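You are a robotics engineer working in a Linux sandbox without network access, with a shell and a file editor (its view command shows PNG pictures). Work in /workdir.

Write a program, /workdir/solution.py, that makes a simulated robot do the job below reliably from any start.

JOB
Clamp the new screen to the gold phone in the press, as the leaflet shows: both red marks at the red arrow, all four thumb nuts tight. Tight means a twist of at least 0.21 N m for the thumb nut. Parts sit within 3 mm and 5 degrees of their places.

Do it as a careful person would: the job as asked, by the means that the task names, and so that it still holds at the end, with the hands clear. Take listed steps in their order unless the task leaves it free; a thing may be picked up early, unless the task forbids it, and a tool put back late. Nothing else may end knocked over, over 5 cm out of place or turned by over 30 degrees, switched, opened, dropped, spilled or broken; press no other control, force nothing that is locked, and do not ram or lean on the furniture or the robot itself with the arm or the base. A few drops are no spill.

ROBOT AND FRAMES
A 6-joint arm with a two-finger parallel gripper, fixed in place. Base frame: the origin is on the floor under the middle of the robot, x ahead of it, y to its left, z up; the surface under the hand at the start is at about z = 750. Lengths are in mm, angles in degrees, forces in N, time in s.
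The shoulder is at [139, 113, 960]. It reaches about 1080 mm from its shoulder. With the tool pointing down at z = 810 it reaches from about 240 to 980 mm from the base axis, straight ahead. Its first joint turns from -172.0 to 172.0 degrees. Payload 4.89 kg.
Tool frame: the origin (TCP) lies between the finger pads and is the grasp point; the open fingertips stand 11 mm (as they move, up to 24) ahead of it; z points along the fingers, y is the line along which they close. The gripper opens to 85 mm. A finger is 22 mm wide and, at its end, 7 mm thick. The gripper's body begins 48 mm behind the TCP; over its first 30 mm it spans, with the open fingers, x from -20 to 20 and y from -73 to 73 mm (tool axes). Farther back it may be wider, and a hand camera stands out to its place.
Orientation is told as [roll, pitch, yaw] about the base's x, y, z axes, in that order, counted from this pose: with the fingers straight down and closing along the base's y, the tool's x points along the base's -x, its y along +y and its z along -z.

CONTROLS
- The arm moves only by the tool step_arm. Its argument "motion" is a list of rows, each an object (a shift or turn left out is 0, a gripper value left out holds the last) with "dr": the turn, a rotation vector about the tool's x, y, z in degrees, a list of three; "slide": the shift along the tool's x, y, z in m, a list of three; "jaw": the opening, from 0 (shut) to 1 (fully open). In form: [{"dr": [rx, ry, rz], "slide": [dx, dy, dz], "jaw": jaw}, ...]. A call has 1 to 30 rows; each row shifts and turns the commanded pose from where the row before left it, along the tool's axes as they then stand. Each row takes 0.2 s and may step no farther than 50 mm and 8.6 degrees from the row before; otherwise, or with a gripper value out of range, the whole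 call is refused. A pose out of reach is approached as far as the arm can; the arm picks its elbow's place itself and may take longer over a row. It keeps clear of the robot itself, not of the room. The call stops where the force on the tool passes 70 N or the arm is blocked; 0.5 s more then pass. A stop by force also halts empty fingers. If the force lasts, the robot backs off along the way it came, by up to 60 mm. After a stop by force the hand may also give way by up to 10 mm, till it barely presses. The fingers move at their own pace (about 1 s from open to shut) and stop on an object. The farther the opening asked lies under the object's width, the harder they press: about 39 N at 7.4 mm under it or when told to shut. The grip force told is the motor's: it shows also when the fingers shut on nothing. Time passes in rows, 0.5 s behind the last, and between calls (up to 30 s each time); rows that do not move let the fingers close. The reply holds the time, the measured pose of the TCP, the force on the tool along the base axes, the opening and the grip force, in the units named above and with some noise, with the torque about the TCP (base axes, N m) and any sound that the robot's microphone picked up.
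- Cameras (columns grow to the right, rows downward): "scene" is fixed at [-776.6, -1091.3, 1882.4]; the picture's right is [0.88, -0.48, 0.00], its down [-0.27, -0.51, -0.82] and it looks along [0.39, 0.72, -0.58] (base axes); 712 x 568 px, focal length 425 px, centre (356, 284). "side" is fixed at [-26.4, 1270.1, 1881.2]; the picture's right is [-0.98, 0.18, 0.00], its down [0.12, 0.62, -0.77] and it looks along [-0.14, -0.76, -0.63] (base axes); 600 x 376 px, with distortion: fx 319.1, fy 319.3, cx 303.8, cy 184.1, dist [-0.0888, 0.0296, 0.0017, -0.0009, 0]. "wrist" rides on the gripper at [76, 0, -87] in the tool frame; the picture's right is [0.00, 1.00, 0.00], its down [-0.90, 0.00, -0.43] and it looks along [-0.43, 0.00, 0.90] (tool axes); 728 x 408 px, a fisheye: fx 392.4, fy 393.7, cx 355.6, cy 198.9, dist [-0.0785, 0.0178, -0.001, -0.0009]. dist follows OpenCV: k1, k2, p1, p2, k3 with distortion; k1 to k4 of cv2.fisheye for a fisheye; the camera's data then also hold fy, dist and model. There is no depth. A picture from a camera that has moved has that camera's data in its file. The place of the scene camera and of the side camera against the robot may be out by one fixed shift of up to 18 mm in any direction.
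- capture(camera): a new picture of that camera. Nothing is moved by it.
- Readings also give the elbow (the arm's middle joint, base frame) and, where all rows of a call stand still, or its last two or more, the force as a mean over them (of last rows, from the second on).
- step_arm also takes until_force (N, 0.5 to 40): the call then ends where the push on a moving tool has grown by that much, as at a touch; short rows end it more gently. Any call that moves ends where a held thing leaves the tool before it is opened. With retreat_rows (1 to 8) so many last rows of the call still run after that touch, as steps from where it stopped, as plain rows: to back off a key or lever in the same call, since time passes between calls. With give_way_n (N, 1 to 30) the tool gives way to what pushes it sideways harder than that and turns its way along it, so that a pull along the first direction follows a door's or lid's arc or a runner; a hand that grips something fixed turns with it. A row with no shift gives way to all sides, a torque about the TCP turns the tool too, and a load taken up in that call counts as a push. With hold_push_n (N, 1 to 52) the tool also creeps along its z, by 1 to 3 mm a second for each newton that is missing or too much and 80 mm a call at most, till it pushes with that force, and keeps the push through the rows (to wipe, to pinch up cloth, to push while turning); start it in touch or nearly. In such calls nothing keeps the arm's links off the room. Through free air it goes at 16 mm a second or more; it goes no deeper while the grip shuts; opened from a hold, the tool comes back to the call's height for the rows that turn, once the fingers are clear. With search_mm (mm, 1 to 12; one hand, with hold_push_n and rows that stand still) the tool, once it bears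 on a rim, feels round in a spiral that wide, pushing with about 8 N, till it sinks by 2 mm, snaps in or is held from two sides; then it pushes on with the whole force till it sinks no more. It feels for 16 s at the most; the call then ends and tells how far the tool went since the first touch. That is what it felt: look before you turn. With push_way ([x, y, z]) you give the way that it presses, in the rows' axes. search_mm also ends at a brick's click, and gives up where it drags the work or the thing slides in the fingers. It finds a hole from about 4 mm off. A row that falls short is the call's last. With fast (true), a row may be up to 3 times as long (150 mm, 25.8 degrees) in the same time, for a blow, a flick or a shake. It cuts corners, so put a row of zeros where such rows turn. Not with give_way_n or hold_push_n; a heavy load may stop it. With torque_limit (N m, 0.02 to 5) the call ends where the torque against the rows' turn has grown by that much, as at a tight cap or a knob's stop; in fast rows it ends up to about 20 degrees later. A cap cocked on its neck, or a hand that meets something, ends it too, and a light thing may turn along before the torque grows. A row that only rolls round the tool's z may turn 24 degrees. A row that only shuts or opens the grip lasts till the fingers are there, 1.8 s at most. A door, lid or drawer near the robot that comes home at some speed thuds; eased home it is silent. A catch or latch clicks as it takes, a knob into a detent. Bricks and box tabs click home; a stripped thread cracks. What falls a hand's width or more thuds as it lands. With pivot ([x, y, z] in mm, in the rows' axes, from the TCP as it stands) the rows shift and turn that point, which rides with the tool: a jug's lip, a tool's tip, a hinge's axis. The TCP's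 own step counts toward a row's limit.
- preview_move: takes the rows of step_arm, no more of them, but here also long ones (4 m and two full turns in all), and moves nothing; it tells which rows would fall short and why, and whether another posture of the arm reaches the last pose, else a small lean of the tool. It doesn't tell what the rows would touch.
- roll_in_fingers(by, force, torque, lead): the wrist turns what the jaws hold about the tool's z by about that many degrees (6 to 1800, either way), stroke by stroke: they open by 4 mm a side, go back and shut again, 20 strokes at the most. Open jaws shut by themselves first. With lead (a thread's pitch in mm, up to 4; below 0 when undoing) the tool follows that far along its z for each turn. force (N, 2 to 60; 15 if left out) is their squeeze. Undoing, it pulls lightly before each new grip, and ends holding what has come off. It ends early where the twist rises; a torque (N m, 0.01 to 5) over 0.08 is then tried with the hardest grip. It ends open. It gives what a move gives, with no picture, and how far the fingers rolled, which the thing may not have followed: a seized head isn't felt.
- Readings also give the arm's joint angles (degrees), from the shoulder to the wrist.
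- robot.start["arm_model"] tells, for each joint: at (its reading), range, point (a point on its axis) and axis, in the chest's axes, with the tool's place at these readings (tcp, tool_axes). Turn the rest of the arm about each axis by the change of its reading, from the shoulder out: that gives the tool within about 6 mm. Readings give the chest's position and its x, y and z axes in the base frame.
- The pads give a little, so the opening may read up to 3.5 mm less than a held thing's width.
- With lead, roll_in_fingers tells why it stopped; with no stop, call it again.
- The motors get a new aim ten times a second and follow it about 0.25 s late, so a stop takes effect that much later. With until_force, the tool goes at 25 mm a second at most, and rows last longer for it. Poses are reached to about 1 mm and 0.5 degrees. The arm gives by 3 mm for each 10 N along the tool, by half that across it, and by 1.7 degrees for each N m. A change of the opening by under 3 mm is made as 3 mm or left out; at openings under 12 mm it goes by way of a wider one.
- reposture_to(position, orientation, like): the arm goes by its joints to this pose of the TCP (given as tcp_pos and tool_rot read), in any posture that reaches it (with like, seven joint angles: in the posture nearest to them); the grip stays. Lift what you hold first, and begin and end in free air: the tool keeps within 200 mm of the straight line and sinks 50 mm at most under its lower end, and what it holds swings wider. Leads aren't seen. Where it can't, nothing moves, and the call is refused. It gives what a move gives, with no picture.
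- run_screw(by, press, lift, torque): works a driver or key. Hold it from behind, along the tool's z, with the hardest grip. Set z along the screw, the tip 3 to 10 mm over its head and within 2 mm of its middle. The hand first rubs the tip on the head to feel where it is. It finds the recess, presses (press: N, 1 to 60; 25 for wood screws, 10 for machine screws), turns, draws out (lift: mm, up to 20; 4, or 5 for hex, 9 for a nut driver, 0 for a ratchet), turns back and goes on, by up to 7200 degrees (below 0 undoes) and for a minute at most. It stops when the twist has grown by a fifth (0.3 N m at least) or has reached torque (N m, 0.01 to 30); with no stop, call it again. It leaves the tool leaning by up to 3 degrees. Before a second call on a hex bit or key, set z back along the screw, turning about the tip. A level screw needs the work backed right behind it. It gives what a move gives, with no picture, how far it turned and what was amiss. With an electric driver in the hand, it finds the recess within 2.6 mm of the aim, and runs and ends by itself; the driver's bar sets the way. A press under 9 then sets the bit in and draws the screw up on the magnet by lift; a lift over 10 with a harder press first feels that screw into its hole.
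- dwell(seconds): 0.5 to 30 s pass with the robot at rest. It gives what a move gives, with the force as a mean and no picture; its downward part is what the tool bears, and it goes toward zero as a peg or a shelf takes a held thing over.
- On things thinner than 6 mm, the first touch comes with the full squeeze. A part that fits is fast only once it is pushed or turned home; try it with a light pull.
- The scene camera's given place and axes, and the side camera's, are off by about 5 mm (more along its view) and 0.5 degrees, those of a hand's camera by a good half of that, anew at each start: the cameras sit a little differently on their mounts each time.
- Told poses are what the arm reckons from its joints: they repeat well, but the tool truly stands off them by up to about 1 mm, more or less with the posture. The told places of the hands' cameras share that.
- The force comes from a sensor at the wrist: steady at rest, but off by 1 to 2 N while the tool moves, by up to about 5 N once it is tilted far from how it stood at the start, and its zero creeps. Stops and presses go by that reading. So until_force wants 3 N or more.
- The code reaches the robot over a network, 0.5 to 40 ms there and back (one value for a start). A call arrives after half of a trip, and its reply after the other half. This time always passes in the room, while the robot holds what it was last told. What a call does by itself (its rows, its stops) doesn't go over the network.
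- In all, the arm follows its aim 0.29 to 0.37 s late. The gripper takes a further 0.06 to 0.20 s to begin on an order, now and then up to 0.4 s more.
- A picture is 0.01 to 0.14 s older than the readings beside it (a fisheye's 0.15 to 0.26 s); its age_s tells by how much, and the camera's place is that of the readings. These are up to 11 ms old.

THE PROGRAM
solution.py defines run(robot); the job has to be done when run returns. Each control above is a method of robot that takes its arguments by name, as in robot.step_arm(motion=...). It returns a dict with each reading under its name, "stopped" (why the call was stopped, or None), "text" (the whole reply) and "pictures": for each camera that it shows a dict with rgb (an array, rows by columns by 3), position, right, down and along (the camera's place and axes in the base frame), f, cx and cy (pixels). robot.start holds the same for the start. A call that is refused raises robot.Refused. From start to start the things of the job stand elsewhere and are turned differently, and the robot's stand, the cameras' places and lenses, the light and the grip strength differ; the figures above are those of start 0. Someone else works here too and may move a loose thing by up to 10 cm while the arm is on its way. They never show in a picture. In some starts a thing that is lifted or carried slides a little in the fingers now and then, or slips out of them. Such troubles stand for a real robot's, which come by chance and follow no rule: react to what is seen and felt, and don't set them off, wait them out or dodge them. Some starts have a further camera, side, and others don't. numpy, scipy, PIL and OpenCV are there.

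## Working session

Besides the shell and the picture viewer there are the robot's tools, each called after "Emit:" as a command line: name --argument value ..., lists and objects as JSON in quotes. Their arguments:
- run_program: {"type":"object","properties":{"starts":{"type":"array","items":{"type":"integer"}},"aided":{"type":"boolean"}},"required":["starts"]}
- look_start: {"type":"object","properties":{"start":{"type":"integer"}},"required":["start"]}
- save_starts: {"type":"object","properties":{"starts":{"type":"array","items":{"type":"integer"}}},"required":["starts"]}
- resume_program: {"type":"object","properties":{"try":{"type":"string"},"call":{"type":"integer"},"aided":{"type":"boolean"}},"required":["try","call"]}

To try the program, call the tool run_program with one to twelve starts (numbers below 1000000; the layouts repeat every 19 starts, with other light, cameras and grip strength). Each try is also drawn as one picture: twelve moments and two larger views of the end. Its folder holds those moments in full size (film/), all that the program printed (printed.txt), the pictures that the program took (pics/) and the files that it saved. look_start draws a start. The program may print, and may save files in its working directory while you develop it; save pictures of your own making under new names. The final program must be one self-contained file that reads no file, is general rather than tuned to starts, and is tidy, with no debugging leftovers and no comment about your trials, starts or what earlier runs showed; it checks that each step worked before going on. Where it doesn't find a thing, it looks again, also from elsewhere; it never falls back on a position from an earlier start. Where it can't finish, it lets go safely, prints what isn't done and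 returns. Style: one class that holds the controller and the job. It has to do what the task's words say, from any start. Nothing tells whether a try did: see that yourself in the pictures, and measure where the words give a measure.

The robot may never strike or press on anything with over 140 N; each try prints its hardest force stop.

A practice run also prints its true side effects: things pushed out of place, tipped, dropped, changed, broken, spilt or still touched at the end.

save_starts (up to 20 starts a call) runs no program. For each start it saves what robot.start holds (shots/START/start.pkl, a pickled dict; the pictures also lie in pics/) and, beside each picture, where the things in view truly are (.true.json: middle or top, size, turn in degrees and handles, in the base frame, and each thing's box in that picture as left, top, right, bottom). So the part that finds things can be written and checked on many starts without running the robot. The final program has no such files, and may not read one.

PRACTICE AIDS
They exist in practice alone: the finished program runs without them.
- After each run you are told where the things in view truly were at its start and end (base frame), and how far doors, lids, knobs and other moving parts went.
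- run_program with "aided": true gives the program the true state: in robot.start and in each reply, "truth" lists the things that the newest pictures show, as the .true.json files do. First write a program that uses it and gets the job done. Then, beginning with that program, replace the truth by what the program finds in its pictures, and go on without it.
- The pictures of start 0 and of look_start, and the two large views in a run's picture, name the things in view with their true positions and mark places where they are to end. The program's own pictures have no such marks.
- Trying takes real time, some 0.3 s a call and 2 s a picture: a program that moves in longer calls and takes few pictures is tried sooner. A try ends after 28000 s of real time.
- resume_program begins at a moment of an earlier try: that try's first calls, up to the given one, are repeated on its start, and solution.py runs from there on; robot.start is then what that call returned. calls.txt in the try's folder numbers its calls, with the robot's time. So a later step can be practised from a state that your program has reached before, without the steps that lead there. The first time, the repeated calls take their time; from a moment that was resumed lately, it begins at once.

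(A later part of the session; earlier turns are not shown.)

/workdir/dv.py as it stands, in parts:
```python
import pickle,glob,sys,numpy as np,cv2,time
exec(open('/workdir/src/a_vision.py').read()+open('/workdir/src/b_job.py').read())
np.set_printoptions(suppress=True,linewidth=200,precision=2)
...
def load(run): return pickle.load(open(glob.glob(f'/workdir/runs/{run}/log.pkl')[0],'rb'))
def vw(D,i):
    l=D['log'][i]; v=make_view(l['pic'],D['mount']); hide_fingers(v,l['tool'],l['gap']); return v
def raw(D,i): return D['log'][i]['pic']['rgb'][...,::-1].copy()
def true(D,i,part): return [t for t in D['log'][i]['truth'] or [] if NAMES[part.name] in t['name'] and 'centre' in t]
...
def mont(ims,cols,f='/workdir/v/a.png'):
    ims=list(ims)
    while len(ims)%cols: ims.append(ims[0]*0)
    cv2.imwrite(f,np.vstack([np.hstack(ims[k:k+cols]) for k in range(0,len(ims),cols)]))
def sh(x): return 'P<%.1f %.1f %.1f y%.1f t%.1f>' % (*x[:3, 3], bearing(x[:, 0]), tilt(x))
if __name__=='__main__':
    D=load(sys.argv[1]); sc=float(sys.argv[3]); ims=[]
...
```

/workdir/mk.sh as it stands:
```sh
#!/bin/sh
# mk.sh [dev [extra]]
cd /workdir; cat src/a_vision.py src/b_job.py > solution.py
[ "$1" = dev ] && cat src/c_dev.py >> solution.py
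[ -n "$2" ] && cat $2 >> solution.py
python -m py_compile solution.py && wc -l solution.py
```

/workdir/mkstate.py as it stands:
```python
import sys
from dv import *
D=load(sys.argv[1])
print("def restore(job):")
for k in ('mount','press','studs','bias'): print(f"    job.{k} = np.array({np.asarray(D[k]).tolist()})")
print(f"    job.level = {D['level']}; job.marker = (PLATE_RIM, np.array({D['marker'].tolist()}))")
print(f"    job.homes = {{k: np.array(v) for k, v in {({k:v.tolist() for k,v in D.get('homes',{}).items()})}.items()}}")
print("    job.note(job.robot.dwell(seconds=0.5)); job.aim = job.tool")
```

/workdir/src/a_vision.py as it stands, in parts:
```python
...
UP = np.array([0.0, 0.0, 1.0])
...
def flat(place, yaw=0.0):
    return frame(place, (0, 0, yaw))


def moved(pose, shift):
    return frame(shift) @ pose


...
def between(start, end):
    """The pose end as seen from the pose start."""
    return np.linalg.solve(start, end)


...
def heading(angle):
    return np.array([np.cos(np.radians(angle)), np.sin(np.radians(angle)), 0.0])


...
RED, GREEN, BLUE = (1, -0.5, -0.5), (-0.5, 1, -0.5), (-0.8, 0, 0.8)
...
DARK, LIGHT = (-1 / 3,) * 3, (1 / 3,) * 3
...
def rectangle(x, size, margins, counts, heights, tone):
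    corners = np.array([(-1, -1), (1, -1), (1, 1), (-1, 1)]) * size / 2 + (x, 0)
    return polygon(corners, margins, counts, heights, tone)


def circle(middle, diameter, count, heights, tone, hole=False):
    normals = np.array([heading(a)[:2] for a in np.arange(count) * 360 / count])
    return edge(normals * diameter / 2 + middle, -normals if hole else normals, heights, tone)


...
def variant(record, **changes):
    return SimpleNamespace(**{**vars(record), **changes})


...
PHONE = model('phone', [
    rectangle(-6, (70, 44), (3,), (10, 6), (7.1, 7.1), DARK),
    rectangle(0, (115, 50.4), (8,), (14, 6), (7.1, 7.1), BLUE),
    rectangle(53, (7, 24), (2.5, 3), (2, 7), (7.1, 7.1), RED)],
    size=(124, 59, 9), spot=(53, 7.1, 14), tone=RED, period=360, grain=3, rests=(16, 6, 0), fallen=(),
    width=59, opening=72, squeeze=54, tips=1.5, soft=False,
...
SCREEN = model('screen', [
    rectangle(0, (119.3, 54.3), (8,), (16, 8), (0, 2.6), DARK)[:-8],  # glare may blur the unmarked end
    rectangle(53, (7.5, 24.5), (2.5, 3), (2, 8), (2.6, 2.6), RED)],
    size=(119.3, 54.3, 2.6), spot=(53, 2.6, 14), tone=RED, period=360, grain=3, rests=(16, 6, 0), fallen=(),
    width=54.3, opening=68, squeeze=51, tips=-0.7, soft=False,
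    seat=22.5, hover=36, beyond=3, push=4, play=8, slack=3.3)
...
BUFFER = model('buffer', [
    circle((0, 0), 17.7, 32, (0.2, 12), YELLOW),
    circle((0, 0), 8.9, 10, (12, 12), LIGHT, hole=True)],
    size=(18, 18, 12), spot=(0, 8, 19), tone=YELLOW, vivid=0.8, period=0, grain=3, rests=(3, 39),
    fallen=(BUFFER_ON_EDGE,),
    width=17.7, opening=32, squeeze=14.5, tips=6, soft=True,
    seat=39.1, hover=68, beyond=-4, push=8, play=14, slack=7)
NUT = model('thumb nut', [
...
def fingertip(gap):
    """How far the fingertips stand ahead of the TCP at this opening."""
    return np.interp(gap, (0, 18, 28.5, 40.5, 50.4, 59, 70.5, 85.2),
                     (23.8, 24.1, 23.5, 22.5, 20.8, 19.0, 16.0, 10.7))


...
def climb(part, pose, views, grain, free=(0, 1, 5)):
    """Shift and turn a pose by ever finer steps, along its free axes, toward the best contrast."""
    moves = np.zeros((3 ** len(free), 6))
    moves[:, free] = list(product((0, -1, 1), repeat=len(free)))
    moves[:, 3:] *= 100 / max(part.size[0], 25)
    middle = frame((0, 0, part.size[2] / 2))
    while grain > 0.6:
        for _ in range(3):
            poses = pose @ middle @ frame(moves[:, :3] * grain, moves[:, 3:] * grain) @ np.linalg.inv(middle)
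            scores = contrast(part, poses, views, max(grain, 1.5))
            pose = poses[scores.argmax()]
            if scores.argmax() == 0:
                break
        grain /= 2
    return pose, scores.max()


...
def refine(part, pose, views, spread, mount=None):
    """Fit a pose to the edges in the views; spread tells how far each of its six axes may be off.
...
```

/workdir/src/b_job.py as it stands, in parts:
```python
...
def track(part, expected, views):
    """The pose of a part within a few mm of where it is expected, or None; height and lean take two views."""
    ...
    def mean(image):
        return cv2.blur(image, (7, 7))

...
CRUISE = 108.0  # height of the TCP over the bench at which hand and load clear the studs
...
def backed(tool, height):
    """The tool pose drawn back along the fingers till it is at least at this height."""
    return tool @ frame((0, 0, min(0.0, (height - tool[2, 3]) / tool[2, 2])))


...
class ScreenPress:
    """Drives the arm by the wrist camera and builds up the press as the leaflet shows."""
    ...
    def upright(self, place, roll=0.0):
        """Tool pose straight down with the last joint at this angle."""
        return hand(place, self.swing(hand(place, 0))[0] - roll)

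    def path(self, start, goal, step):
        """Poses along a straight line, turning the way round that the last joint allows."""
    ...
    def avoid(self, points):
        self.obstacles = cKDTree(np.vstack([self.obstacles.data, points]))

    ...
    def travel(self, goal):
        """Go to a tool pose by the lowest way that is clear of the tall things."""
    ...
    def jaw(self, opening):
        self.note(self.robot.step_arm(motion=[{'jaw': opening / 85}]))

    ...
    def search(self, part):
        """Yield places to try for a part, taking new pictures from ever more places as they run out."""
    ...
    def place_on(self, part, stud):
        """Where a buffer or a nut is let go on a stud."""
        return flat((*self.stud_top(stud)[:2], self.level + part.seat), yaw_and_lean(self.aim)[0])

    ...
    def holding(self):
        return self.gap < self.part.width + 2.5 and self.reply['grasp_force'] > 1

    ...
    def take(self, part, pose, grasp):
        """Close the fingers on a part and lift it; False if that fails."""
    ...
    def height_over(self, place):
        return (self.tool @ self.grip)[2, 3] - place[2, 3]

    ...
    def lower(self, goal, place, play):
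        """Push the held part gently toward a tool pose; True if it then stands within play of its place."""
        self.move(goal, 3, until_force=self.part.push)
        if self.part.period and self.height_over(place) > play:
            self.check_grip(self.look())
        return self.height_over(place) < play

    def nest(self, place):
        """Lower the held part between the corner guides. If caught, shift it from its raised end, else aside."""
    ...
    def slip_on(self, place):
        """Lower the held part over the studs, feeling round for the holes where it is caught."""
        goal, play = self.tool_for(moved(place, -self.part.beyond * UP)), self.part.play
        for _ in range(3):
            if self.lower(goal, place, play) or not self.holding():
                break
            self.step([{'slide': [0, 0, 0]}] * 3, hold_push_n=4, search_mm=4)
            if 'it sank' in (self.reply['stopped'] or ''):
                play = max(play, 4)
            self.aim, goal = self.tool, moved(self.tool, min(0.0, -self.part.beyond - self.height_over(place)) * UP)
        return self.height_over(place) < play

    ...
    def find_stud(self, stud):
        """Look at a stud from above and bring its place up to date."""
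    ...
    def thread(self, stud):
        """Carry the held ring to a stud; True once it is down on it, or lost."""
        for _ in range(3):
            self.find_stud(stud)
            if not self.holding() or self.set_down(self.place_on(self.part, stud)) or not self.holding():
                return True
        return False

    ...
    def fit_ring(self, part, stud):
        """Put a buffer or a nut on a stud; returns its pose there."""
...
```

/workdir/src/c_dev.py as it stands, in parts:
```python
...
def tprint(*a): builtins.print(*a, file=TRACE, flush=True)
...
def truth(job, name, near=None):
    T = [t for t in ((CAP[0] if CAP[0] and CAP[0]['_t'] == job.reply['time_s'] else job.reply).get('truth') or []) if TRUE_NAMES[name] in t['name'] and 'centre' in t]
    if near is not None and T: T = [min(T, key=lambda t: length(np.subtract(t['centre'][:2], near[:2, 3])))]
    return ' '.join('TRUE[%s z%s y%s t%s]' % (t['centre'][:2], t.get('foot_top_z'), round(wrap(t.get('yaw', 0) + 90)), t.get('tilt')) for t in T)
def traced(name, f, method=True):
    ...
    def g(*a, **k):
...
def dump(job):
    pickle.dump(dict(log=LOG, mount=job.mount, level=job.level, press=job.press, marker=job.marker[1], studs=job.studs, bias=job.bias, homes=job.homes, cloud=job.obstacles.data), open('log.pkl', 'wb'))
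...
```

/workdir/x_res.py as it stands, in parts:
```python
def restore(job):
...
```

```bash
cd /workdir && sed -n '/> fit_ring (thumb nut 0/,/on0/p' runs/046_start52/trace.txt | grep "push\|set_down\|ring_on\|search\|check_grip\|refine stud" | head -12 | cut -c1-420; sed -n '/> fit_ring (thumb nut 3/,$p' runs/046_start52/trace.txt | grep -v "WATCH" | head -24 | cut -c1-200
```

```text
        check_grip  -> True gap 27.3 f25 grip [-0.3  -0.   29.34] [ 0.  -0.1  0. ] at P<451.3 -559.2 828.5 y-69.9 t0.0> TRUE[[451.0, -558.0] z[830.0, 845.0] y52 t0] #81
        check_grip  -> True gap 27.3 f25 grip [-0.3  -0.   29.34] [ 0.  -0.1  0. ] at P<652.4 -282.2 834.0 y-147.6 t0.1> TRUE[[653.0, -281.0] z[835.0, 850.0] y-26 t0] #82
        . refine stud sup 1.00 seen 1.00 sc 0.99 P<698.8 -251.3 810.5 y0.0 t0.0>
      > set_down (P<698.8 -251.3 808.2 y-147.6 t0.0>) t=474
        check_grip  -> True gap 27.3 f24 grip [-1.02  0.32 28.89] [ 0.   -0.37 -0.  ] at P<698.8 -252.5 817.9 y-147.6 t0.4> TRUE[[700.0, -251.0] z[819.0, 834.0] y-26 t0] #83
        push False T<699.6 -250.8 838.7 y-147.6 t0.1> gap 27.3 TRUE[[700.0, -250.0] z[810.0, 827.0] y-27 t3]
        search T<699.9 -250.3 832.3 y-147.6 t0.4> F [0.6, -0.2, 1.1] T 0.01 gap 27.3 25.0 stopped in row 3: it sank and bears again, or is held from two sides; the commanded pose is now the measured one TRUE[[706.0, -246.0] z[798.0, 832.0] y4 t35] time_s: 482.8 tcp_pos: [699.7, -249.9, 832.3] tool_rot: [-0.3, 0.3, -147.6] wrist_force: [0.6, -0.2, 1.1] mean force: [0.34, 0.43, 3.29] ft_torque: [0.06, 0.14, 0.01] finge
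        push True T<700.1 -250.3 832.3 y-147.6 t0.4> gap 27.3 TRUE[[706.0, -246.0] z[798.0, 832.0] y4 t35]
      set_down (P<698.8 -251.3 808.2 y-147.6 t0.0>) -> True T<700.1 -250.3 832.3 y-147.6 t0.4> F[0.6, -0.4, 0.8]TRUE[[706.0, -246.0] z[798.0, 832.0] y4 t35]
    ring_on (thumb nut 0) -> None 
        check_grip  -> True gap 26.7 f25 grip [ 0.11 -0.   29.47] [0.  0.1 0. ] at P<573.8 -604.2 827.6 y-59.9 t0.1> TRUE[[573.0, -603.0] z[829.0, 844.0] y1 t0] #88
        check_grip  -> True gap 26.7 f24 grip [-0.64  0.29 29.17] [-0.   -0.03 -0.  ] at P<651.7 -281.2 834.7 y-147.5 t0.4> TRUE[[653.0, -280.0] z[836.0, 851.0] y-87 t1] #89
  > fit_ring (thumb nut 3) t=969
    > fetch (thumb nut ()) t=969
      sightings (thumb nut) -> () 
      sightings (thumb nut) -> ((P<745.5 -263.6 752.5 y-122.0 t0.0> view120)) 
      > approach_ring (thumb nut P<745.5 -263.6 752.5 y-122.0 t0.0> view120) t=1014
        ring_grasp  -> T<745.5 -263.6 782.1 y-2.0 t0.0> 
          . refine thumb nut sup 0.37 seen 1.00 sc 0.38 P<740.0 -247.1 790.7 y-4.2 t34.8>
          . refine thumb nut sup 0.28 seen 1.00 sc 0.43 P<697.2 -233.6 752.2 y0.5 t11.1>
          . refine thumb nut sup 0.37 seen 1.00 sc 0.46 P<785.7 -194.3 788.9 y0.5 t19.1>
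          . refine thumb nut sup 0.41 seen 1.00 sc 0.45 P<705.3 -325.2 789.1 y-0.2 t11.0>
          . refine thumb nut sup 0.37 seen 1.00 sc 0.53 P<709.6 -343.2 753.6 y-0.6 t22.5>
        locate  -> None TRUE[[748.0, -267.0] z[745.0, 781.0] y69 t90] #121
      approach_ring  -> None 
          . refine thumb nut sup 0.76 seen 1.00 sc 0.87 P<747.2 -267.2 748.5 y-111.4 t1.2>
        locate  -> (thumb nut P<747.2 -267.2 748.5 y-111.4 t1.2>) TRUE[[748.0, -267.0] z[745.0, 781.0] y69 t90] #123
        ring_grasp  -> None 
        ring_grasp  -> None 
        ring_grasp  -> None 
      approach_fallen (thumb nut P<745.5 -263.6 752.5 y-122.0 t0.0>) -> None 
      sightings (thumb nut) -> ((P<745.4 -266.9 752.5 y-111.0 t0.0> view141)) 
      > approach_ring (thumb nut P<745.4 -266.9 752.5 y-111.0 t0.0> view141) t=1110
        ring_grasp  -> T<745.4 -266.9 782.1 y-1.0 t0.0> 
          . refine thumb nut sup 0.33 seen 1.00 sc 0.45 P<738.3 -257.3 788.8 y0.9 t8.7>
          . refine thumb nut sup 0.37 seen 1.00 sc 0.44 P<785.1 -194.0 789.1 y1.3 t21.2>
```

```bash
cd /workdir && cat > t26.py <<'E'
import re,glob,sys,numpy as np
from collections import Counter
C=Counter()
for f in sorted(sum([glob.glob(f'runs/{r}_*/trace.txt') for r in sys.argv[1:]],[])):
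    nut=False; ev=None
    for l in open(f):
        l=l.strip()
        if l.startswith('> fit_'): nut='nut' in l
        if not nut: continue
        T=re.search(r'TRUE\[\[(\S+), (\S+)\] z\[(\S+), (\S+)\] y\S+ t(\d+)',l)
        if l.startswith('> set_down'): ev=[]; P=[float(x) for x in re.search(r'P<(\S+) (\S+) (\S+) y(\S+)',l).groups()]
        elif ev is not None and T and (l.startswith('push') or l.startswith('search')):
            t=[float(x) for x in re.search(r'T<(\S+) (\S+) (\S+)',l).groups()]
            why='' if l.startswith('push') else ('sank' if 'it sank' in l else re.search(r'row \d+: (.{25})',l)[1] if 'row' in l else '?')
            ev.append('%s%s z%d t%s h%.1f d(%.1f %.1f)'%(l[0],why,float(T[3]),T[5],t[2]-P[2],t[0]-P[0],t[1]-P[1]))
        elif l.startswith('set_down') and ev is not None:
            C[(ev[0].split(' h')[0] if ev else '',len(ev))]+=1
            if len(ev)>1: print(f[5:16],' | '.join(ev))
            ev=None
print(sorted(C.items()))
E
python t26.py 033 044 046 | cut -c1-210
```

```text
033_start10 p z810 t2 h30.8 d(0.8 0.1) | ssank z809 t0 h28.2 d(1.6 0.8) | p z809 t0 h28.2 d(1.6 0.8)
033_start10 p z810 t7 h30.6 d(0.5 -0.2) | ssank z809 t0 h27.0 d(2.6 0.8) | p z809 t0 h27.1 d(2.6 0.8)
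033_start10 p z811 t1 h30.7 d(0.1 -0.8) | ssank z809 t0 h28.1 d(0.4 1.3) | p z809 t0 h28.1 d(0.3 1.3)
033_start13 p z811 t0 h32.1 d(-0.4 -1.3) | ssank z809 t0 h29.7 d(0.5 -0.2) | p z809 t0 h29.7 d(0.5 -0.2)
033_start13 p z811 t1 h31.8 d(0.1 0.3) | ssank z809 t0 h29.6 d(0.1 0.4) | p z809 t0 h29.6 d(0.1 0.4)
033_start15 p z811 t0 h30.9 d(0.8 0.2) | ssank z809 t0 h28.4 d(-0.5 -0.5) | p z809 t0 h28.4 d(-0.5 -0.5)
033_start15 p z811 t0 h31.1 d(-0.3 -1.1) | ssank z809 t0 h29.5 d(0.7 0.2) | p z809 t0 h29.5 d(0.7 0.2)
033_start15 p z810 t2 h30.9 d(-0.5 0.0) | ssank z809 t0 h28.6 d(1.2 -0.9) | p z809 t0 h28.6 d(1.2 -0.9)
033_start20 p z808 t5 h30.6 d(0.5 0.8) | ssank z809 t1 h29.8 d(1.2 0.6) | p z809 t1 h29.8 d(1.2 0.7)
033_start20 p z811 t6 h31.9 d(0.5 -0.9) | ssank z809 t0 h28.6 d(1.1 -1.3) | p z809 t0 h28.6 d(1.2 -1.4)
033_start20 p z811 t0 h31.1 d(-0.5 -0.1) | ssank z809 t0 h28.6 d(0.1 -1.5) | p z809 t0 h28.6 d(0.1 -1.5)
033_start21 p z811 t2 h31.0 d(0.1 -0.4) | ssank z809 t0 h29.0 d(-0.3 0.2) | p z809 t0 h29.0 d(-0.4 0.2)
033_start21 p z810 t5 h31.7 d(-0.3 -0.1) | ssank z809 t0 h28.5 d(-1.7 1.3) | p z809 t0 h28.5 d(-1.7 1.3)
033_start21 p z811 t1 h31.4 d(-0.1 -0.2) | ssank z809 t0 h29.0 d(0.1 0.6) | p z809 t0 h29.0 d(0.1 0.6)
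033_start30 p z811 t1 h31.5 d(1.4 -0.3) | ssank z809 t0 h29.6 d(0.3 0.3) | p z809 t0 h29.6 d(0.3 0.3)
033_start35 p z811 t0 h31.2 d(-0.2 0.1) | ssank z809 t0 h28.6 d(0.4 -0.9) | p z809 t0 h28.6 d(0.4 -0.9)
033_start35 p z810 t6 h31.6 d(1.3 -1.2) | ssank z809 t0 h28.6 d(0.7 -0.7) | p z809 t0 h28.6 d(0.8 -0.7)
033_start35 p z811 t1 h31.1 d(0.7 -1.2) | ssank z809 t0 h28.3 d(0.2 0.3) | p z809 t0 h28.3 d(0.2 0.3)
044_start39 p z810 t3 h31.1 d(2.6 0.6) | ssank z809 t0 h29.3 d(0.6 -0.1) | p z809 t0 h29.3 d(0.6 -0.1)
044_start39 p z811 t1 h31.2 d(0.6 -1.4) | ssank z809 t0 h28.9 d(0.3 -0.7) | p z809 t0 h28.9 d(0.4 -0.7)
044_start40 p z811 t0 h31.2 d(1.0 -0.6) | ssank z809 t0 h28.4 d(1.0 0.6) | p z809 t0 h28.4 d(1.0 0.6)
044_start41 p z811 t1 h31.7 d(0.2 -0.9) | ssank z809 t0 h28.8 d(0.4 0.3) | p z809 t0 h28.8 d(0.4 0.3)
044_start42 p z811 t0 h31.3 d(0.1 0.4) | ssank z809 t0 h29.0 d(-2.1 -0.3) | p z809 t0 h29.0 d(-2.0 -0.3)
044_start42 p z811 t0 h31.2 d(0.6 -0.3) | ssank z809 t0 h28.7 d(-1.8 0.3) | p z809 t0 h28.7 d(-1.8 0.3)
044_start43 p z811 t1 h31.4 d(-1.5 -0.8) | ssank z809 t0 h29.0 d(-0.1 0.9) | p z809 t0 h29.0 d(-0.1 0.9)
044_start44 p z811 t0 h30.7 d(-0.5 -0.7) | ssank z809 t0 h28.8 d(-1.2 -0.7) | p z809 t0 h28.8 d(-1.2 -0.7)
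044_start44 p z811 t1 h31.9 d(-1.2 -0.7) | ssank z809 t0 h29.6 d(0.1 0.1) | p z809 t0 h29.6 d(0.1 0.1)
044_start44 p z810 t0 h30.8 d(-1.2 -0.5) | ssank z809 t0 h28.9 d(-1.2 -0.4) | p z809 t0 h28.9 d(-1.2 -0.5)
044_start45 p z811 t2 h31.1 d(0.7 0.0) | ssank z809 t0 h28.7 d(0.6 0.2) | p z809 t0 h28.7 d(0.6 0.2)
044_start45 p z811 t2 h30.9 d(-0.3 -0.5) | s? z809 t1 h28.1 d(-1.0 1.4) | p z809 t1 h27.9 d(-1.4 1.1)
044_start46 p z811 t0 h31.6 d(-0.5 -0.3) | ssank z809 t1 h29.7 d(-1.5 0.2) | p z809 t1 h29.7 d(-1.5 0.2)
044_start46 p z811 t0 h30.5 d(-1.5 -0.3) | ssank z809 t0 h27.6 d(0.4 -1.1) | p z809 t0 h27.6 d(0.4 -1.1)
046_start48 p z808 t5 h31.0 d(-0.2 -0.7) | s? z809 t6 h31.7 d(4.1 1.6) | p z809 t6 h31.7 d(3.9 1.7) | ssank z809 t0 h29.7 d(-0.2 1.3) | p z809 t0 h29.7 d(-0.2 1.3)
046_start48 p z810 t5 h30.8 d(0.4 -0.3) | ssank z809 t0 h26.5 d(-1.1 2.7) | p z809 t0 h26.5 d(-1.1 2.7)
046_start48 p z811 t0 h30.8 d(-0.1 0.0) | ssank z809 t0 h28.4 d(0.6 -0.3) | p z809 t0 h28.4 d(0.6 -0.3)
046_start49 p z811 t1 h31.0 d(0.1 -0.8) | ssank z809 t0 h29.3 d(-0.2 -0.6) | p z809 t0 h29.2 d(-0.2 -0.5)
046_start49 p z811 t7 h31.8 d(0.4 -0.1) | ssank z809 t0 h27.6 d(3.2 0.7) | p z809 t0 h27.6 d(3.2 0.7)
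046_start49 p z810 t3 h31.8 d(1.6 -0.5) | ssank z809 t0 h29.3 d(-0.5 -0.3) | p z809 t0 h29.3 d(-0.5 -0.3)
046_start51 p z811 t1 h31.9 d(0.8 1.0) | ssank z809 t0 h30.2 d(-0.8 0.2) | p z809 t0 h30.2 d(-0.8 0.1)
046_start51 p z810 t4 h30.8 d(0.2 0.0) | ssank z809 t0 h28.0 d(1.8 0.1) | p z809 t0 h28.0 d(1.8 0.1)
046_start51 p z811 t1 h31.4 d(0.0 -0.6) | ssank z809 t0 h29.1 d(-1.7 0.4) | p z809 t0 h29.1 d(-1.7 0.4)
046_start52 p z810 t3 h30.5 d(0.8 0.5) | ssank z798 t35 h24.1 d(1.1 1.0) | p z798 t35 h24.1 d(1.3 1.0)
046_start52 p z811 t0 h31.4 d(0.6 0.6) | ssank z809 t0 h28.7 d(-1.7 0.2) | p z809 t0 h28.7 d(-1.7 0.2)
046_start52 p z811 t2 h31.2 d(-0.5 -0.5) | ssank z809 t0 h28.8 d(0.7 -0.2) | p z809 t0 h28.8 d(0.7 -0.2)
046_start52 p z811 t3 h30.8 d(3.2 0.0) | ssank z809 t0 h27.9 d(0.6 1.1) | p z809 t0 h27.9 d(0.6 1.1)
046_start53 p z811 t1 h31.5 d(0.3 -0.4) | ssank z809 t0 h29.5 d(-0.2 -0.7) | p z809 t0 h29.5 d(-0.2 -0.8)
046_start53 p z811 t0 h31.4 d(-0.2 0.3) | s? z809 t0 h28.8 d(0.6 -0.1) | p z809 t0 h28.8 d(0.4 -0.1)
046_start53 p z811 t1 h32.1 d(-0.7 0.1) | ssank z809 t0 h29.6 d(0.3 0.4) | p z809 t0 h29.6 d(0.3 0.3)
046_start54 p z810 t7 h31.8 d(0.7 -0.3) | ssank z809 t0 h29.1 d(0.8 -0.6) | p z809 t0 h29.1 d(0.9 -0.6)
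046_start55 p z811 t0 h30.6 d(0.8 0.0) | ssank z809 t0 h28.2 d(0.4 0.6) | p z809 t0 h28.2 d(0.4 0.6)
046_start55 p z811 t1 h31.3 d(-0.5 -0.4) | ssank z809 t0 h28.6 d(0.9 -1.0) | p z809 t0 h28.6 d(0.9 -1.0)
046_start56 p z811 t0 h32.0 d(-0.7 -0.5) | ssank z809 t0 h29.3 d(1.0 0.1) | p z809 t0 h29.3 d(0.9 0.1)
046_start56 p z809 t0 h31.7 d(0.1 -0.2) | ssank z809 t0 h31.6 d(0.3 -0.2) | p z809 t0 h31.6 d(0.3 -0.2)
046_start57 p z811 t1 h31.4 d(-0.4 -1.3) | ssank z809 t0 h29.6 d(-1.0 -0.6) | p z809 t0 h29.6 d(-1.0 -0.6)
046_start58 p z808 t6 h31.1 d(0.1 0.5) | ssank z808 t4 h30.6 d(0.5 0.9) | p z808 t4 h30.6 d(0.5 0.8)
046_start58 p z810 t5 h31.3 d(0.2 -1.2) | ssank z809 t0 h29.4 d(0.4 1.3) | p z809 t0 h29.4 d(0.4 1.3)
[(('', 0), 1), (('p z808 t180', 1), 1), (('p z808 t5', 3), 1), (('p z808 t5', 5), 1), (('p z808 t6', 3), 1), (('p z809 t0', 1), 51), (('p z809 t0', 3), 1), (('p z810 t0', 1), 2), (('p z810 t0', 3), 1), (('p z81
```

```bash
cd /workdir && cat > t27.py <<'E'
# in-hand and seat measurements of the screen, by outline variants: error along its length
from dv import *
import re
FULL=variant(SCREEN,outline=np.vstack([rectangle(0, (119.3, 54.3), (8,), (16, 8), (0, 2.6), DARK), rectangle(53, (7.5, 24.5), (2.5, 3), (2, 8), (2.6, 2.6), RED), circle((-53.5, 0), 7.2, 8, (2.6, 2.6), LIGHT)]))
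NOB=variant(SCREEN,outline=FULL.outline[:-8])
R=[]
for d in sorted(sum([glob.glob(f'runs/{r}_*') for r in ('033','044','046')],[])):
    D=load(d[5:]); txt=open(d+'/trace.txt').read(); txt=txt[txt.find('> fit_flat (screen'):txt.find('> fit_flat (foam')]
    ids=[int(x) for x in re.findall(r'check_grip.*#(\d+)',txt)]
    if len(ids)<3: continue
    i=ids[-1]; L=D['log'][i]; T=true(D,i,SCREEN)
    if not T: continue
    known=L['tool']@L['grip']; v=vw(D,i); row=[]
    tr=np.array(T[0]['centre'],float)
    row.append((known[:3,3]-tr)[:2]@known[:2,0])
    for shape in (SCREEN,NOB,FULL):
        pose,_=climb(shape,known,[v],3,(0,2,4)); fit=refine(shape,pose,[v],(4,.5,3,.3,4,.5))
        row.append((fit.pose[:3,3]-tr)[:2]@known[:2,0])
    m=re.search(r'track \(screen P<(\S+) (\S+) (\S+) y(\S+) t\S+> \(view(\d+) view(\d+)\)',txt)
    m2=re.search(r'> set_down \(P<(\S+) (\S+) (\S+) y(\S+)',txt)
    P=true(D,i,PHONE) or true(D,ids[-2],PHONE)
    ph=(np.array([float(m2[1]),float(m2[2])])-np.array(P[0]['centre'][:2]))@known[:2,0] if P else np.nan
    row.append(ph); s=''
    if m:
        place=flat([float(x) for x in m.groups()[0:3]],float(m[4])); V=[vw(D,int(m[5])),vw(D,int(m[6]))]
        s=' seat '+' '.join('%.1f'%between(place,track(sh_,place,V))[0,3] for sh_ in (SCREEN,NOB,FULL))+' '+str(true(D,int(m[6]),SCREEN)[0]['foot_top_z'])
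    R.append(row); print(d[5:],np.round(row,1),'end toward camera %+d'%np.sign(known[:3,0]@L['tool'][:3,0]),s)
R=np.array(R); print(np.nanmean(R,0),np.nanstd(R,0)); E=R[:,:4]-R[:,4:]; print(np.nanmean(E,0),np.nanstd(E,0))
E
python t27.py
```

```text
033_start10 [ 1.   0.9 -2.2  1.   0.3] end toward camera -1 
033_start13 [ 1.  -0.7 -1.9 -1.9  0.1] end toward camera -1 
033_start15 [-0.9 -1.3 -0.5 -1.5 -1.3] end toward camera -1 
033_start17 [0.9 1.7 1.6 1.  0.2] end toward camera -1 
033_start20 [ 1.2  0.2 -1.6  0.3 -0. ] end toward camera -1 
033_start21 [ 0.5  0.9 -1.6 -1.6 -0.4] end toward camera -1 
033_start30 [0.7 1.  1.1 1.1 0.1] end toward camera -1 
033_start35 [-0.4  0.6 -0.9 -0.   0.2] end toward camera -1 
044_start38 [0.6 0.5 1.1 1.  0.2] end toward camera -1  seat 0.3 0.0 0.0 [773.0, 776.0]
044_start39 [-1.  -1.7 -3.5 -1.3 -1.4] end toward camera -1  seat -0.4 -0.0 -0.2 [773.0, 776.0]Traceback (most recent call last):
  File "/workdir/t27.py", line 26, in <module>
    s=' seat '+' '.join('%.1f'%between(place,track(sh_,place,V))[0,3] for sh_ in (SCREEN,NOB,FULL))+' '+str(true(D,int(m[6]),SCREEN)[0]['foot_top_z'])
               ~~~~~~~~^^^^^^^^^^^^^^^^^^^^^^^^^^^^^^^^^^^^^^^^^^^^^^^^^^^^^^^^^^^^^^^^^^^^^^^^^^^^
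  File "/workdir/t27.py", line 26, in <genexpr>
    s=' seat '+' '.join('%.1f'%between(place,track(sh_,place,V))[0,3] for sh_ in (SCREEN,NOB,FULL))+' '+str(true(D,int(m[6]),SCREEN)[0]['foot_top_z'])
                               ~~~~~~~^^^^^^^^^^^^^^^^^^^^^^^^^^
  File "<string>", line 48, in between
    r = gufunc(a, b, signature=signature)
numpy._core._exceptions._UFuncInputCastingError: Cannot cast ufunc 'solve' input 1 from dtype('O') to dtype('float64') with casting rule 'same_kind'
```

```bash
cd /workdir && python - <<'E'
from dv import *
ims=[]
D=load('046_start55')
for i in (27,28,29,30,31,32):
    im=raw(D,i); im=((im/255.)**.7*255).astype(np.uint8); L=D['log'][i]
    cv2.putText(im,str(i),(5,18),0,.6,(255,0,255),2); ims.append(im)
mont(ims,2)
E
```

```text
(no output)
```

View /workdir/v/a.png

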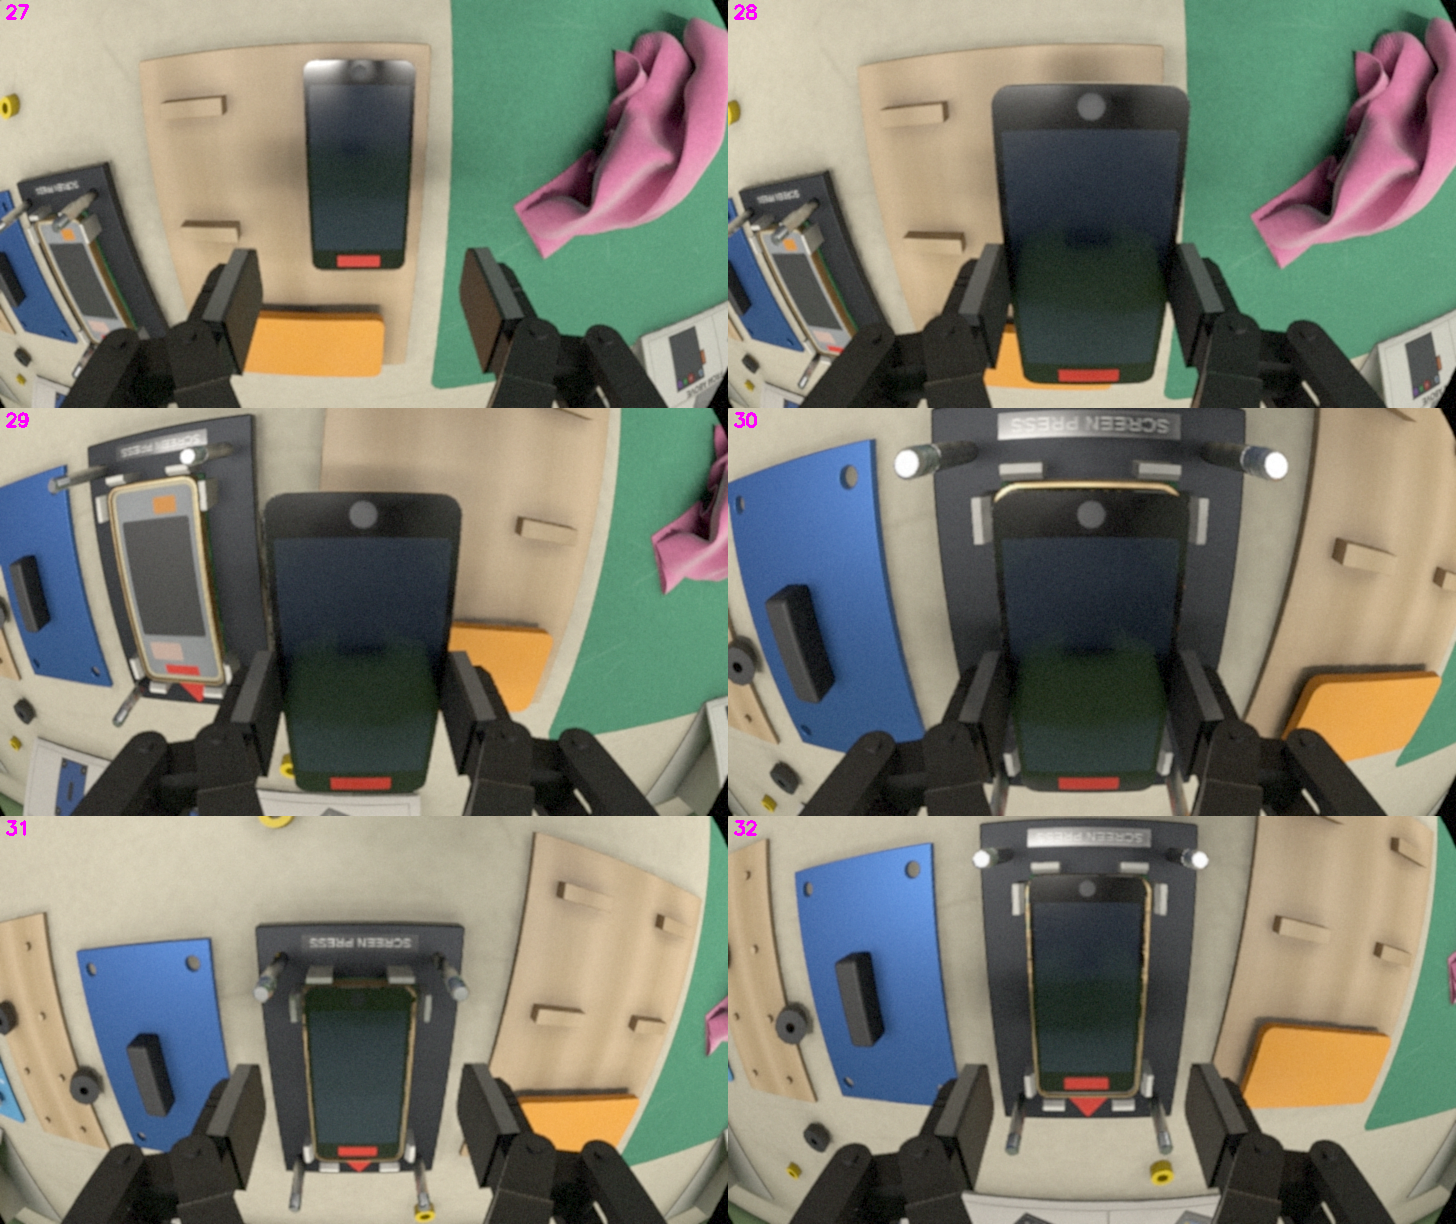

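```bash
cd /workdir && cat > t27.py <<'E'
# in-hand and seat measurements of the screen, by outline variants: error along its length
from dv import *
import re
body=rectangle(0, (119.3, 54.3), (8,), (16, 8), (0, 2.6), DARK); red=rectangle(53, (7.5, 24.5), (2.5, 3), (2, 8), (2.6, 2.6), RED); but=lambda n: circle((-53.5, 0), 7.2, n, (2.6, 2.6), LIGHT)
VAR=dict(cur=[body[:-8],red],but=[body[:-8],red,but(12)],but20=[body[:-8],red,but(20)],full=[body,red,but(8)],nob=[body,red])
VAR={k:variant(SCREEN,outline=np.vstack(v)) for k,v in VAR.items()}
import os
if not os.path.exists('scr.pkl'):
    S=[]
    for d in sorted(sum([glob.glob(f'runs/{r}_*') for r in ('033','044','046')],[])):
        D=load(d[5:]); txt=open(d+'/trace.txt').read(); txt=txt[txt.find('> fit_flat (screen'):txt.find('> fit_flat (foam')]
        ids=[int(x) for x in re.findall(r'check_grip.*#(\d+)',txt)][-3:]
        if len(ids)<3 or not all(true(D,i,SCREEN) for i in ids): continue
        m=re.search(r'track \(screen P<(\S+) (\S+) (\S+) y(\S+) t\S+> \(view(\d+) view(\d+)\)',txt)
        m2=re.search(r'> set_down \(P<(\S+) (\S+) (\S+) y(\S+)',txt); P=true(D,ids[-2],PHONE)
        S.append(dict(name=d[5:],views=[vw(D,i) for i in ids],tools=[D['log'][i]['tool'] for i in ids],grip=D['log'][ids[0]]['grip'],tr=[true(D,i,SCREEN)[0] for i in ids],place=flat([float(x) for x in m2.groups()[:3]],float(m2[4])),phone=P[0],
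            seat=m and (flat([float(x) for x in m.groups()[0:3]],float(m[4])),[vw(D,int(m[5])),vw(D,int(m[6]))],true(D,int(m[6]),SCREEN)[0])))
    pickle.dump(S,open('scr.pkl','wb'))
S=pickle.load(open('scr.pkl','rb'))
if __name__=='__main__':
  print('phone',np.round([(s['place'][:2,3]-s['phone']['centre'][:2])@s['place'][:2,0] for s in S],1))
  for k,shape in [('known',None)]+list(VAR.items()):
    R=[];G=[]
    for s in S:
        row=[];g=[]
        for v,tool,T in zip(s['views'],s['tools'],s['tr']):
            pose=known=tool@s['grip']
            if shape: pose,_=climb(shape,known,[v],3,(0,2,4)); pose=refine(shape,pose,[v],(4,.5,3,.3,4,.5)).pose
            row.append((pose[:2,3]-T['centre'][:2])@known[:2,0]); g.append(between(tool,pose)[0,3])
        R.append(row+[row[2]-(s['place'][:2,3]-s['phone']['centre'][:2])@s['place'][:2,0]]); G.append(np.diff(g))
    R=np.array(R); print(k,'mean',R.mean(0),'sd',R.std(0),'max',abs(R).max(0),'view to view sd',np.std(G,0),np.mean(G,0))
    if shape:
        o=[]
        for s in S:
            if s['seat']:
                p=track(shape,*s['seat'][:2]); o.append('-' if p is None else '%.1f%s'%(between(s['seat'][0],p)[0,3],'R'*(s['seat'][2]['foot_top_z'][1]>776.5)))
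        print('   seat',*o)
E
python t27.py
```

```text
phone [ 0.3  0.1 -1.3  0.2 -0.  -0.4  0.1  0.2  0.2 -1.4 -1.   0.3 -0.5  0.1  0.3 -1.3  0.9 -0.3  0.5 -0.7 -0.5  0.1 -0.8  0.4  0.1 -0.2 -0.3 -0.6  0.2 -0.6]
known mean [0.31 0.4  0.51 0.7 ] sd [1.12 1.14 1.06 1.05] max [3.64 3.93 3.52 4.39] view to view sd [0. 0.] [ 0. -0.]
cur mean [0.16 0.43 0.53 0.73] sd [0.79 0.92 0.86 0.72] max [2.43 2.24 2.11 2.  ] view to view sd [0.79 0.9 ] [-0.2  0. ]
   seat 0.3 -0.4 - -0.5 1.2 0.1 -0.4 0.1 0.9 1.7 1.0 0.2 1.5 0.4 0.4 -0.0 -0.0R 0.0 1.4 -1.0R -1.2R
but mean [0.03 0.2  0.3  0.5 ] sd [0.6  0.66 0.63 0.42] max [1.59 1.83 1.71 1.43] view to view sd [0.28 0.27] [-0.11  0.01]
   seat 0.0 -0.5 - -0.6 0.6 0.2 -0.1 0.0 0.3 1.2 1.0 0.2 0.7 0.3 -0.0 -0.3 -1.1R -0.0 0.7 -1.0R -0.7R
but20 mean [0.03 0.2  0.29 0.49] sd [0.6  0.66 0.63 0.42] max [1.58 1.85 1.73 1.42] view to view sd [0.27 0.26] [-0.1   0.01]
   seat -0.1 -0.5 - -0.5 0.6 0.2 -0.1 -0.1 0.4 1.3 0.9 0.2 0.7 0.3 -0.0 -0.3 -1.1R -0.0 0.8 -1.0R -0.7R
full mean [ 0.1   0.37 -0.44 -0.24] sd [0.84 0.62 1.25 1.37] max [3.45 1.57 4.12 4.26] view to view sd [0.53 1.36] [-0.21  0.91]
   seat 0.0 -0.2 - -0.4 0.4 0.1 0.2 0.1 0.3 0.9 0.8 0.3 0.8 0.1 0.3 -0.1 0.0R 0.3 0.4 -0.8R -0.7R
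nob mean [ 0.14  0.47 -1.6  -1.41] sd [0.95 0.73 1.4  1.45] max [3.44 2.56 5.03 5.01] view to view sd [0.66 1.56] [-0.27  2.18]
   seat 0.0 -0.0 - -0.4 0.3 0.1 0.3 0.1 0.4 0.9 0.6 0.4 0.9 0.0 0.4 0.0 0.1R 0.4 0.3 -0.5R -2.2R
```

```bash
cd /workdir && cat > t28.py <<'E'
import re,glob,sys,numpy as np
R={}
for f in sorted(sum([glob.glob(f'runs/{r}_*/trace.txt') for r in sys.argv[1:]],[])):
    for l in open(f):
        l=l.strip()
        m=re.match(r'> fit_(?:flat|ring) \((\w+)',l)
        if m: part=m[1]
        m=re.search(r'grip \[(.*?)\]',l)
        if m: g=np.array(m[1].split(),float)
        m=re.match(r'> set_down \(P<(\S+) (\S+)',l)
        if m: P=np.array(m.groups(),float); first=True
        m=re.match(r'push \w+ T<(\S+) (\S+) \S+ y(\S+)',l)
        if m and first:
            first=False; y=np.radians(float(m[3])); e=np.array(m.groups()[:2],float)-P
            R.setdefault(part,[]).append((e@[np.cos(y),np.sin(y)]-g[0],e@[-np.sin(y),np.cos(y)]+g[1]))
for k,v in R.items(): v=np.array(v); print(k,len(v),v.mean(0).round(2),v.std(0).round(2),abs(v).max(0).round(1))
E
python t28.py 033 044 046; sed -i 's/    rectangle(53, (7.5, 24.5), (2.5, 3), (2, 8), (2.6, 2.6), RED)\],/    rectangle(53, (7.5, 24.5), (2.5, 3), (2, 8), (2.6, 2.6), RED),\n    circle((-53.1, 0), 7.2, 10, (2.6, 2.6), LIGHT)],/' src/a_vision.py; cat t20.py; python t20.py
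```

```text
phone 36 [-0.01  0.04] [0.45 0.35] [2.  0.8]
screen 45 [ 0.15 -0.03] [0.36 0.39] [0.9 0.9]
foam 30 [ 0.17 -0.17] [0.35 0.34] [0.8 0.9]
pressure 29 [ 0.21 -0.07] [0.38 0.43] [1.  0.9]
buffer 129 [-0.08  0.05] [0.49 0.33] [2.1 1. ]
thumb 115 [ 0.17 -0.03] [0.55 0.35] [1.8 0.8]
# stereo locate_flat test on logged pairs
from dv import *
import re,os
PARTS={'phone':PHONE,'screen':SCREEN,'foam pad':PAD,'pressure plate':PLATE}
if not os.path.exists('pairs.pkl') or 'new' in sys.argv:
    out=[]
    for d in sorted(glob.glob('runs/03[6-9]_*')+glob.glob('runs/0[4-9][0-9]_*')):
        if not os.path.exists(d+'/log.pkl'): continue
        D=None; last=[]; k=0
        for l in open(d+'/trace.txt'):
            l=l.strip(); m=re.match(r'> fetch \((.*?) \(',l)
            if m: name=m[1]; k=0
            if l.startswith('locate'): last.append(int(l.split('#')[-1]))
            m=re.match(r'approach_flat +-> \(P<(\S+) (\S+) (\S+) y(\S+) .* view(\d+)',l)
            if m and k<2:
                k+=1; D=D or load(d[5:]); i,j=int(m[5]),last[-1]; T=true(D,j,PARTS[name])
                if T: out.append((d[5:],name,i,j,[float(x) for x in m.groups()[:4]],T[0],{'mount':D['mount'],'level':D['level'],'log':{i:D['log'][i],j:D['log'][j]}}))
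    pickle.dump(out,open('pairs.pkl','wb'))
E=[]; t0=time.time()
for r,name,i,j,g,T,D in pickle.load(open('pairs.pkl','rb')):
    part=PARTS[name]; a,b=vw(D,i),vw(D,j); guess=flat(g[:3],g[3])
    p=locate_flat(part,guess,a,D['level'],150)
    q=None if p is None else range_flat(part,p,[a,b],D['level'])
    if q is None: print(r,name,i,'NONE',p is None); continue
    c=transform(q,[(0,0,(28 if part is PLATE else part.size[2])/2)])[0]; e=c-T['centre']; e[2]-=D['level']-750; et=tilt(q)-T['tilt']; E.append((*e,et)); RN=globals().get('RN',0)+(part is SCREEN and (b.pose[:3,3]-q[:3,3])@q[:3,0]>0)
    if length(e[:2])>2.5 or abs(e[2])>1.8 or abs(et)>2: print(r,name,i,j,'err',e,'tilt %.1f/%d'%(tilt(q),T['tilt']),sh(p),sh(q))
E=np.array(E); print(RN,len(E),'mean',E.mean(0),'sd',E.std(0),'t %.1f'%((time.time()-t0)/len(E)))
036_start15 phone 24 25 err [-2.61  0.39  1.26] tilt 0.2/0 P<626.4 -63.8 764.2 y9.7 t0.1> P<626.4 -63.6 765.0 y9.7 t0.2>
036_start2 screen 52 53 err [ 2.96  0.6  -3.13] tilt 7.2/9 P<506.8 70.6 755.7 y42.0 t0.4> P<505.1 68.7 754.9 y45.2 t7.2>
036_start9 screen 38 39 err [ 0.13  4.13 -0.85] tilt 1.9/6 P<186.0 531.0 765.9 y83.9 t0.9> P<185.1 529.2 767.4 y84.2 t1.9>
044_start40 screen 49 50 err [ 0.31 -0.3   0.17] tilt 16.5/14 P<483.4 9.2 754.6 y60.7 t16.5> P<483.0 9.9 756.5 y61.2 t16.5>
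044_start40 screen 51 52 err [ 0.02 -0.21  0.33] tilt 17.1/14 P<482.8 10.0 756.4 y60.9 t17.2> P<482.7 10.0 756.6 y61.2 t17.1>
5 97 mean [-0.05  0.1   0.12  0.37] sd [0.93 0.76 0.74 0.82] t 2.1
```

```bash
cd /workdir && python - <<'E'
p='src/b_job.py'; s=open(p).read()
def rep(a,b):
    global s
    assert s.count(a)==1,(s.count(a),a); s=s.replace(a,b)
rep('''        """Lower the held part over the studs, feeling round for the holes where it is caught."""''',
'''        """Lower the held part over the studs, feeling round for the holes; False if it sticks or tips in the grip."""''')
rep('''        return self.height_over(place) < play

    def set_down''','''        return -3.5 < self.height_over(place) < play

    def set_down''')
rep('''        for _ in range(3):
            self.find_stud(stud)
            if not self.holding() or self.set_down(self.place_on(self.part, stud)) or not self.holding():
                return True
        return False
''','''        self.find_stud(stud)
        return not self.holding() or self.set_down(self.place_on(self.part, stud)) or not self.holding()
''')
open(p,'w').write(s)
E
sed -i 's/beyond=-4, push=8, play=14/beyond=-4, push=8, play=7/' src/a_vision.py
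(python mkstate.py 046_start59; python - <<'E'
from dv import *
D=load('046_start59')
print("    job.avoid(np.array(%s))" % D['cloud'].round().tolist())
print('''
import random
_place_on = ScreenPress.place_on; OFF = [np.zeros(3)]
def thread(self, stud):
    self.find_stud(stud)
    OFF[0] = 0.7 * heading(random.uniform(0, 360)); tprint('OFF', OFF[0])
    return not self.holding() or self.set_down(moved(self.place_on(self.part, stud), OFF[0])) or not self.holding()
ScreenPress.thread = thread
def build(self):
    restore(self)
    for k in range(12):
        pose = self.fit_ring(BUFFER, 3)
        self.jaw(BUFFER.opening)
        grasp = self.upright(pose[:3, 3] + (BUFFER.tips + fingertip(BUFFER.width)) * UP)
        self.travel(backed(grasp, self.level + CRUISE + 25)); self.take(BUFFER, pose, grasp)
ScreenPress.build = build
''')
E
) > x_res.py; ./mk.sh dev x_res.py; grep " 36[7-9]\.\| 370\." runs/046_start59/calls.txt
```

```text
1468 solution.py
284 367.9 s step_arm
285 368.9 s dwell
286 368.9 s capture
```

Emit:
resume_program --try "046_start59" --call 285 --aided true

```text
start 59: the program ran to its end; ended at 859 s after 395 calls; force stops 0; side effects: none; picture: runs/047_start59/film.png
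truly, at the start (base frame, mm): press base middle [585.0, -72.0, 781.0], turned -2.0 degrees; gold phone body middle [510.0, 114.0, 770.0], turned -95.0 degrees; new screen middle [518.0, 204.0, 767.0], turned -95.0 degrees; orange foam pad middle [638.0, 147.0, 770.0], turned -5.0 degrees; blue pressure plate middle [342.0, -161.0, 764.0], turned 138.0 degrees; yellow buffer middle [436.0, -13.0, 756.0], turned 118.0 degrees; yellow buffer middle [621.0, -311.0, 762.0], turned 97.0 degrees; yellow buffer middle [507.0, -222.0, 756.0], turned 148.0 degrees; yellow buffer middle [662.0, -223.0, 756.0], turned -135.0 degrees; thumb nut middle [460.0, -376.0, 763.0], turned 20.0 degrees; thumb nut middle [533.0, -369.0, 763.0], turned -54.0 degrees; thumb nut middle [580.0, -354.0, 763.0], turned -90.0 degrees; thumb nut middle [697.0, -440.0, 757.0], turned 164.0 degrees; plywood peg board middle [551.0, -327.0, 755.0], turned -90.0 degrees; sim reader middle [511.0, -441.0, 765.0], turned -92.0 degrees; shield can middle [567.0, -443.0, 764.0], turned -92.0 degrees
truly, at the end (base frame, mm): press base middle [585.0, -72.0, 781.0], turned -2.0 degrees; gold phone body middle [586.0, -73.0, 770.0], turned -1.0 degrees; new screen middle [586.0, -73.0, 774.0], turned -1.0 degrees; orange foam pad middle [585.0, -72.0, 779.0], turned 178.0 degrees; blue pressure plate middle [586.0, -72.0, 797.0], turned 179.0 degrees; yellow buffer middle [343.0, -162.0, 756.0], turned 98.0 degrees; yellow buffer middle [628.0, -1.0, 795.0], turned -35.0 degrees; yellow buffer middle [624.0, -145.0, 795.0], turned -40.0 degrees; yellow buffer middle [547.0, 1.0, 795.0], turned -170.0 degrees; thumb nut middle [460.0, -376.0, 763.0], turned 20.0 degrees; thumb nut middle [533.0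, -369.0, 763.0], turned -54.0 degrees; thumb nut middle [580.0, -354.0, 763.0], turned -90.0 degrees; thumb nut middle [697.0, -440.0, 757.0], turned 164.0 degrees; plywood peg board middle [551.0, -327.0, 755.0], turned -90.0 degrees; sim reader middle [511.0, -441.0, 765.0], turned -92.0 degrees; shield can middle [567.0, -443.0, 764.0], turned -92.0 degrees
Not done: phone, screen, foam pad, pressure plate, buffers, thumb nuts, tightening.
END t=859 real=427 cpu=11
```

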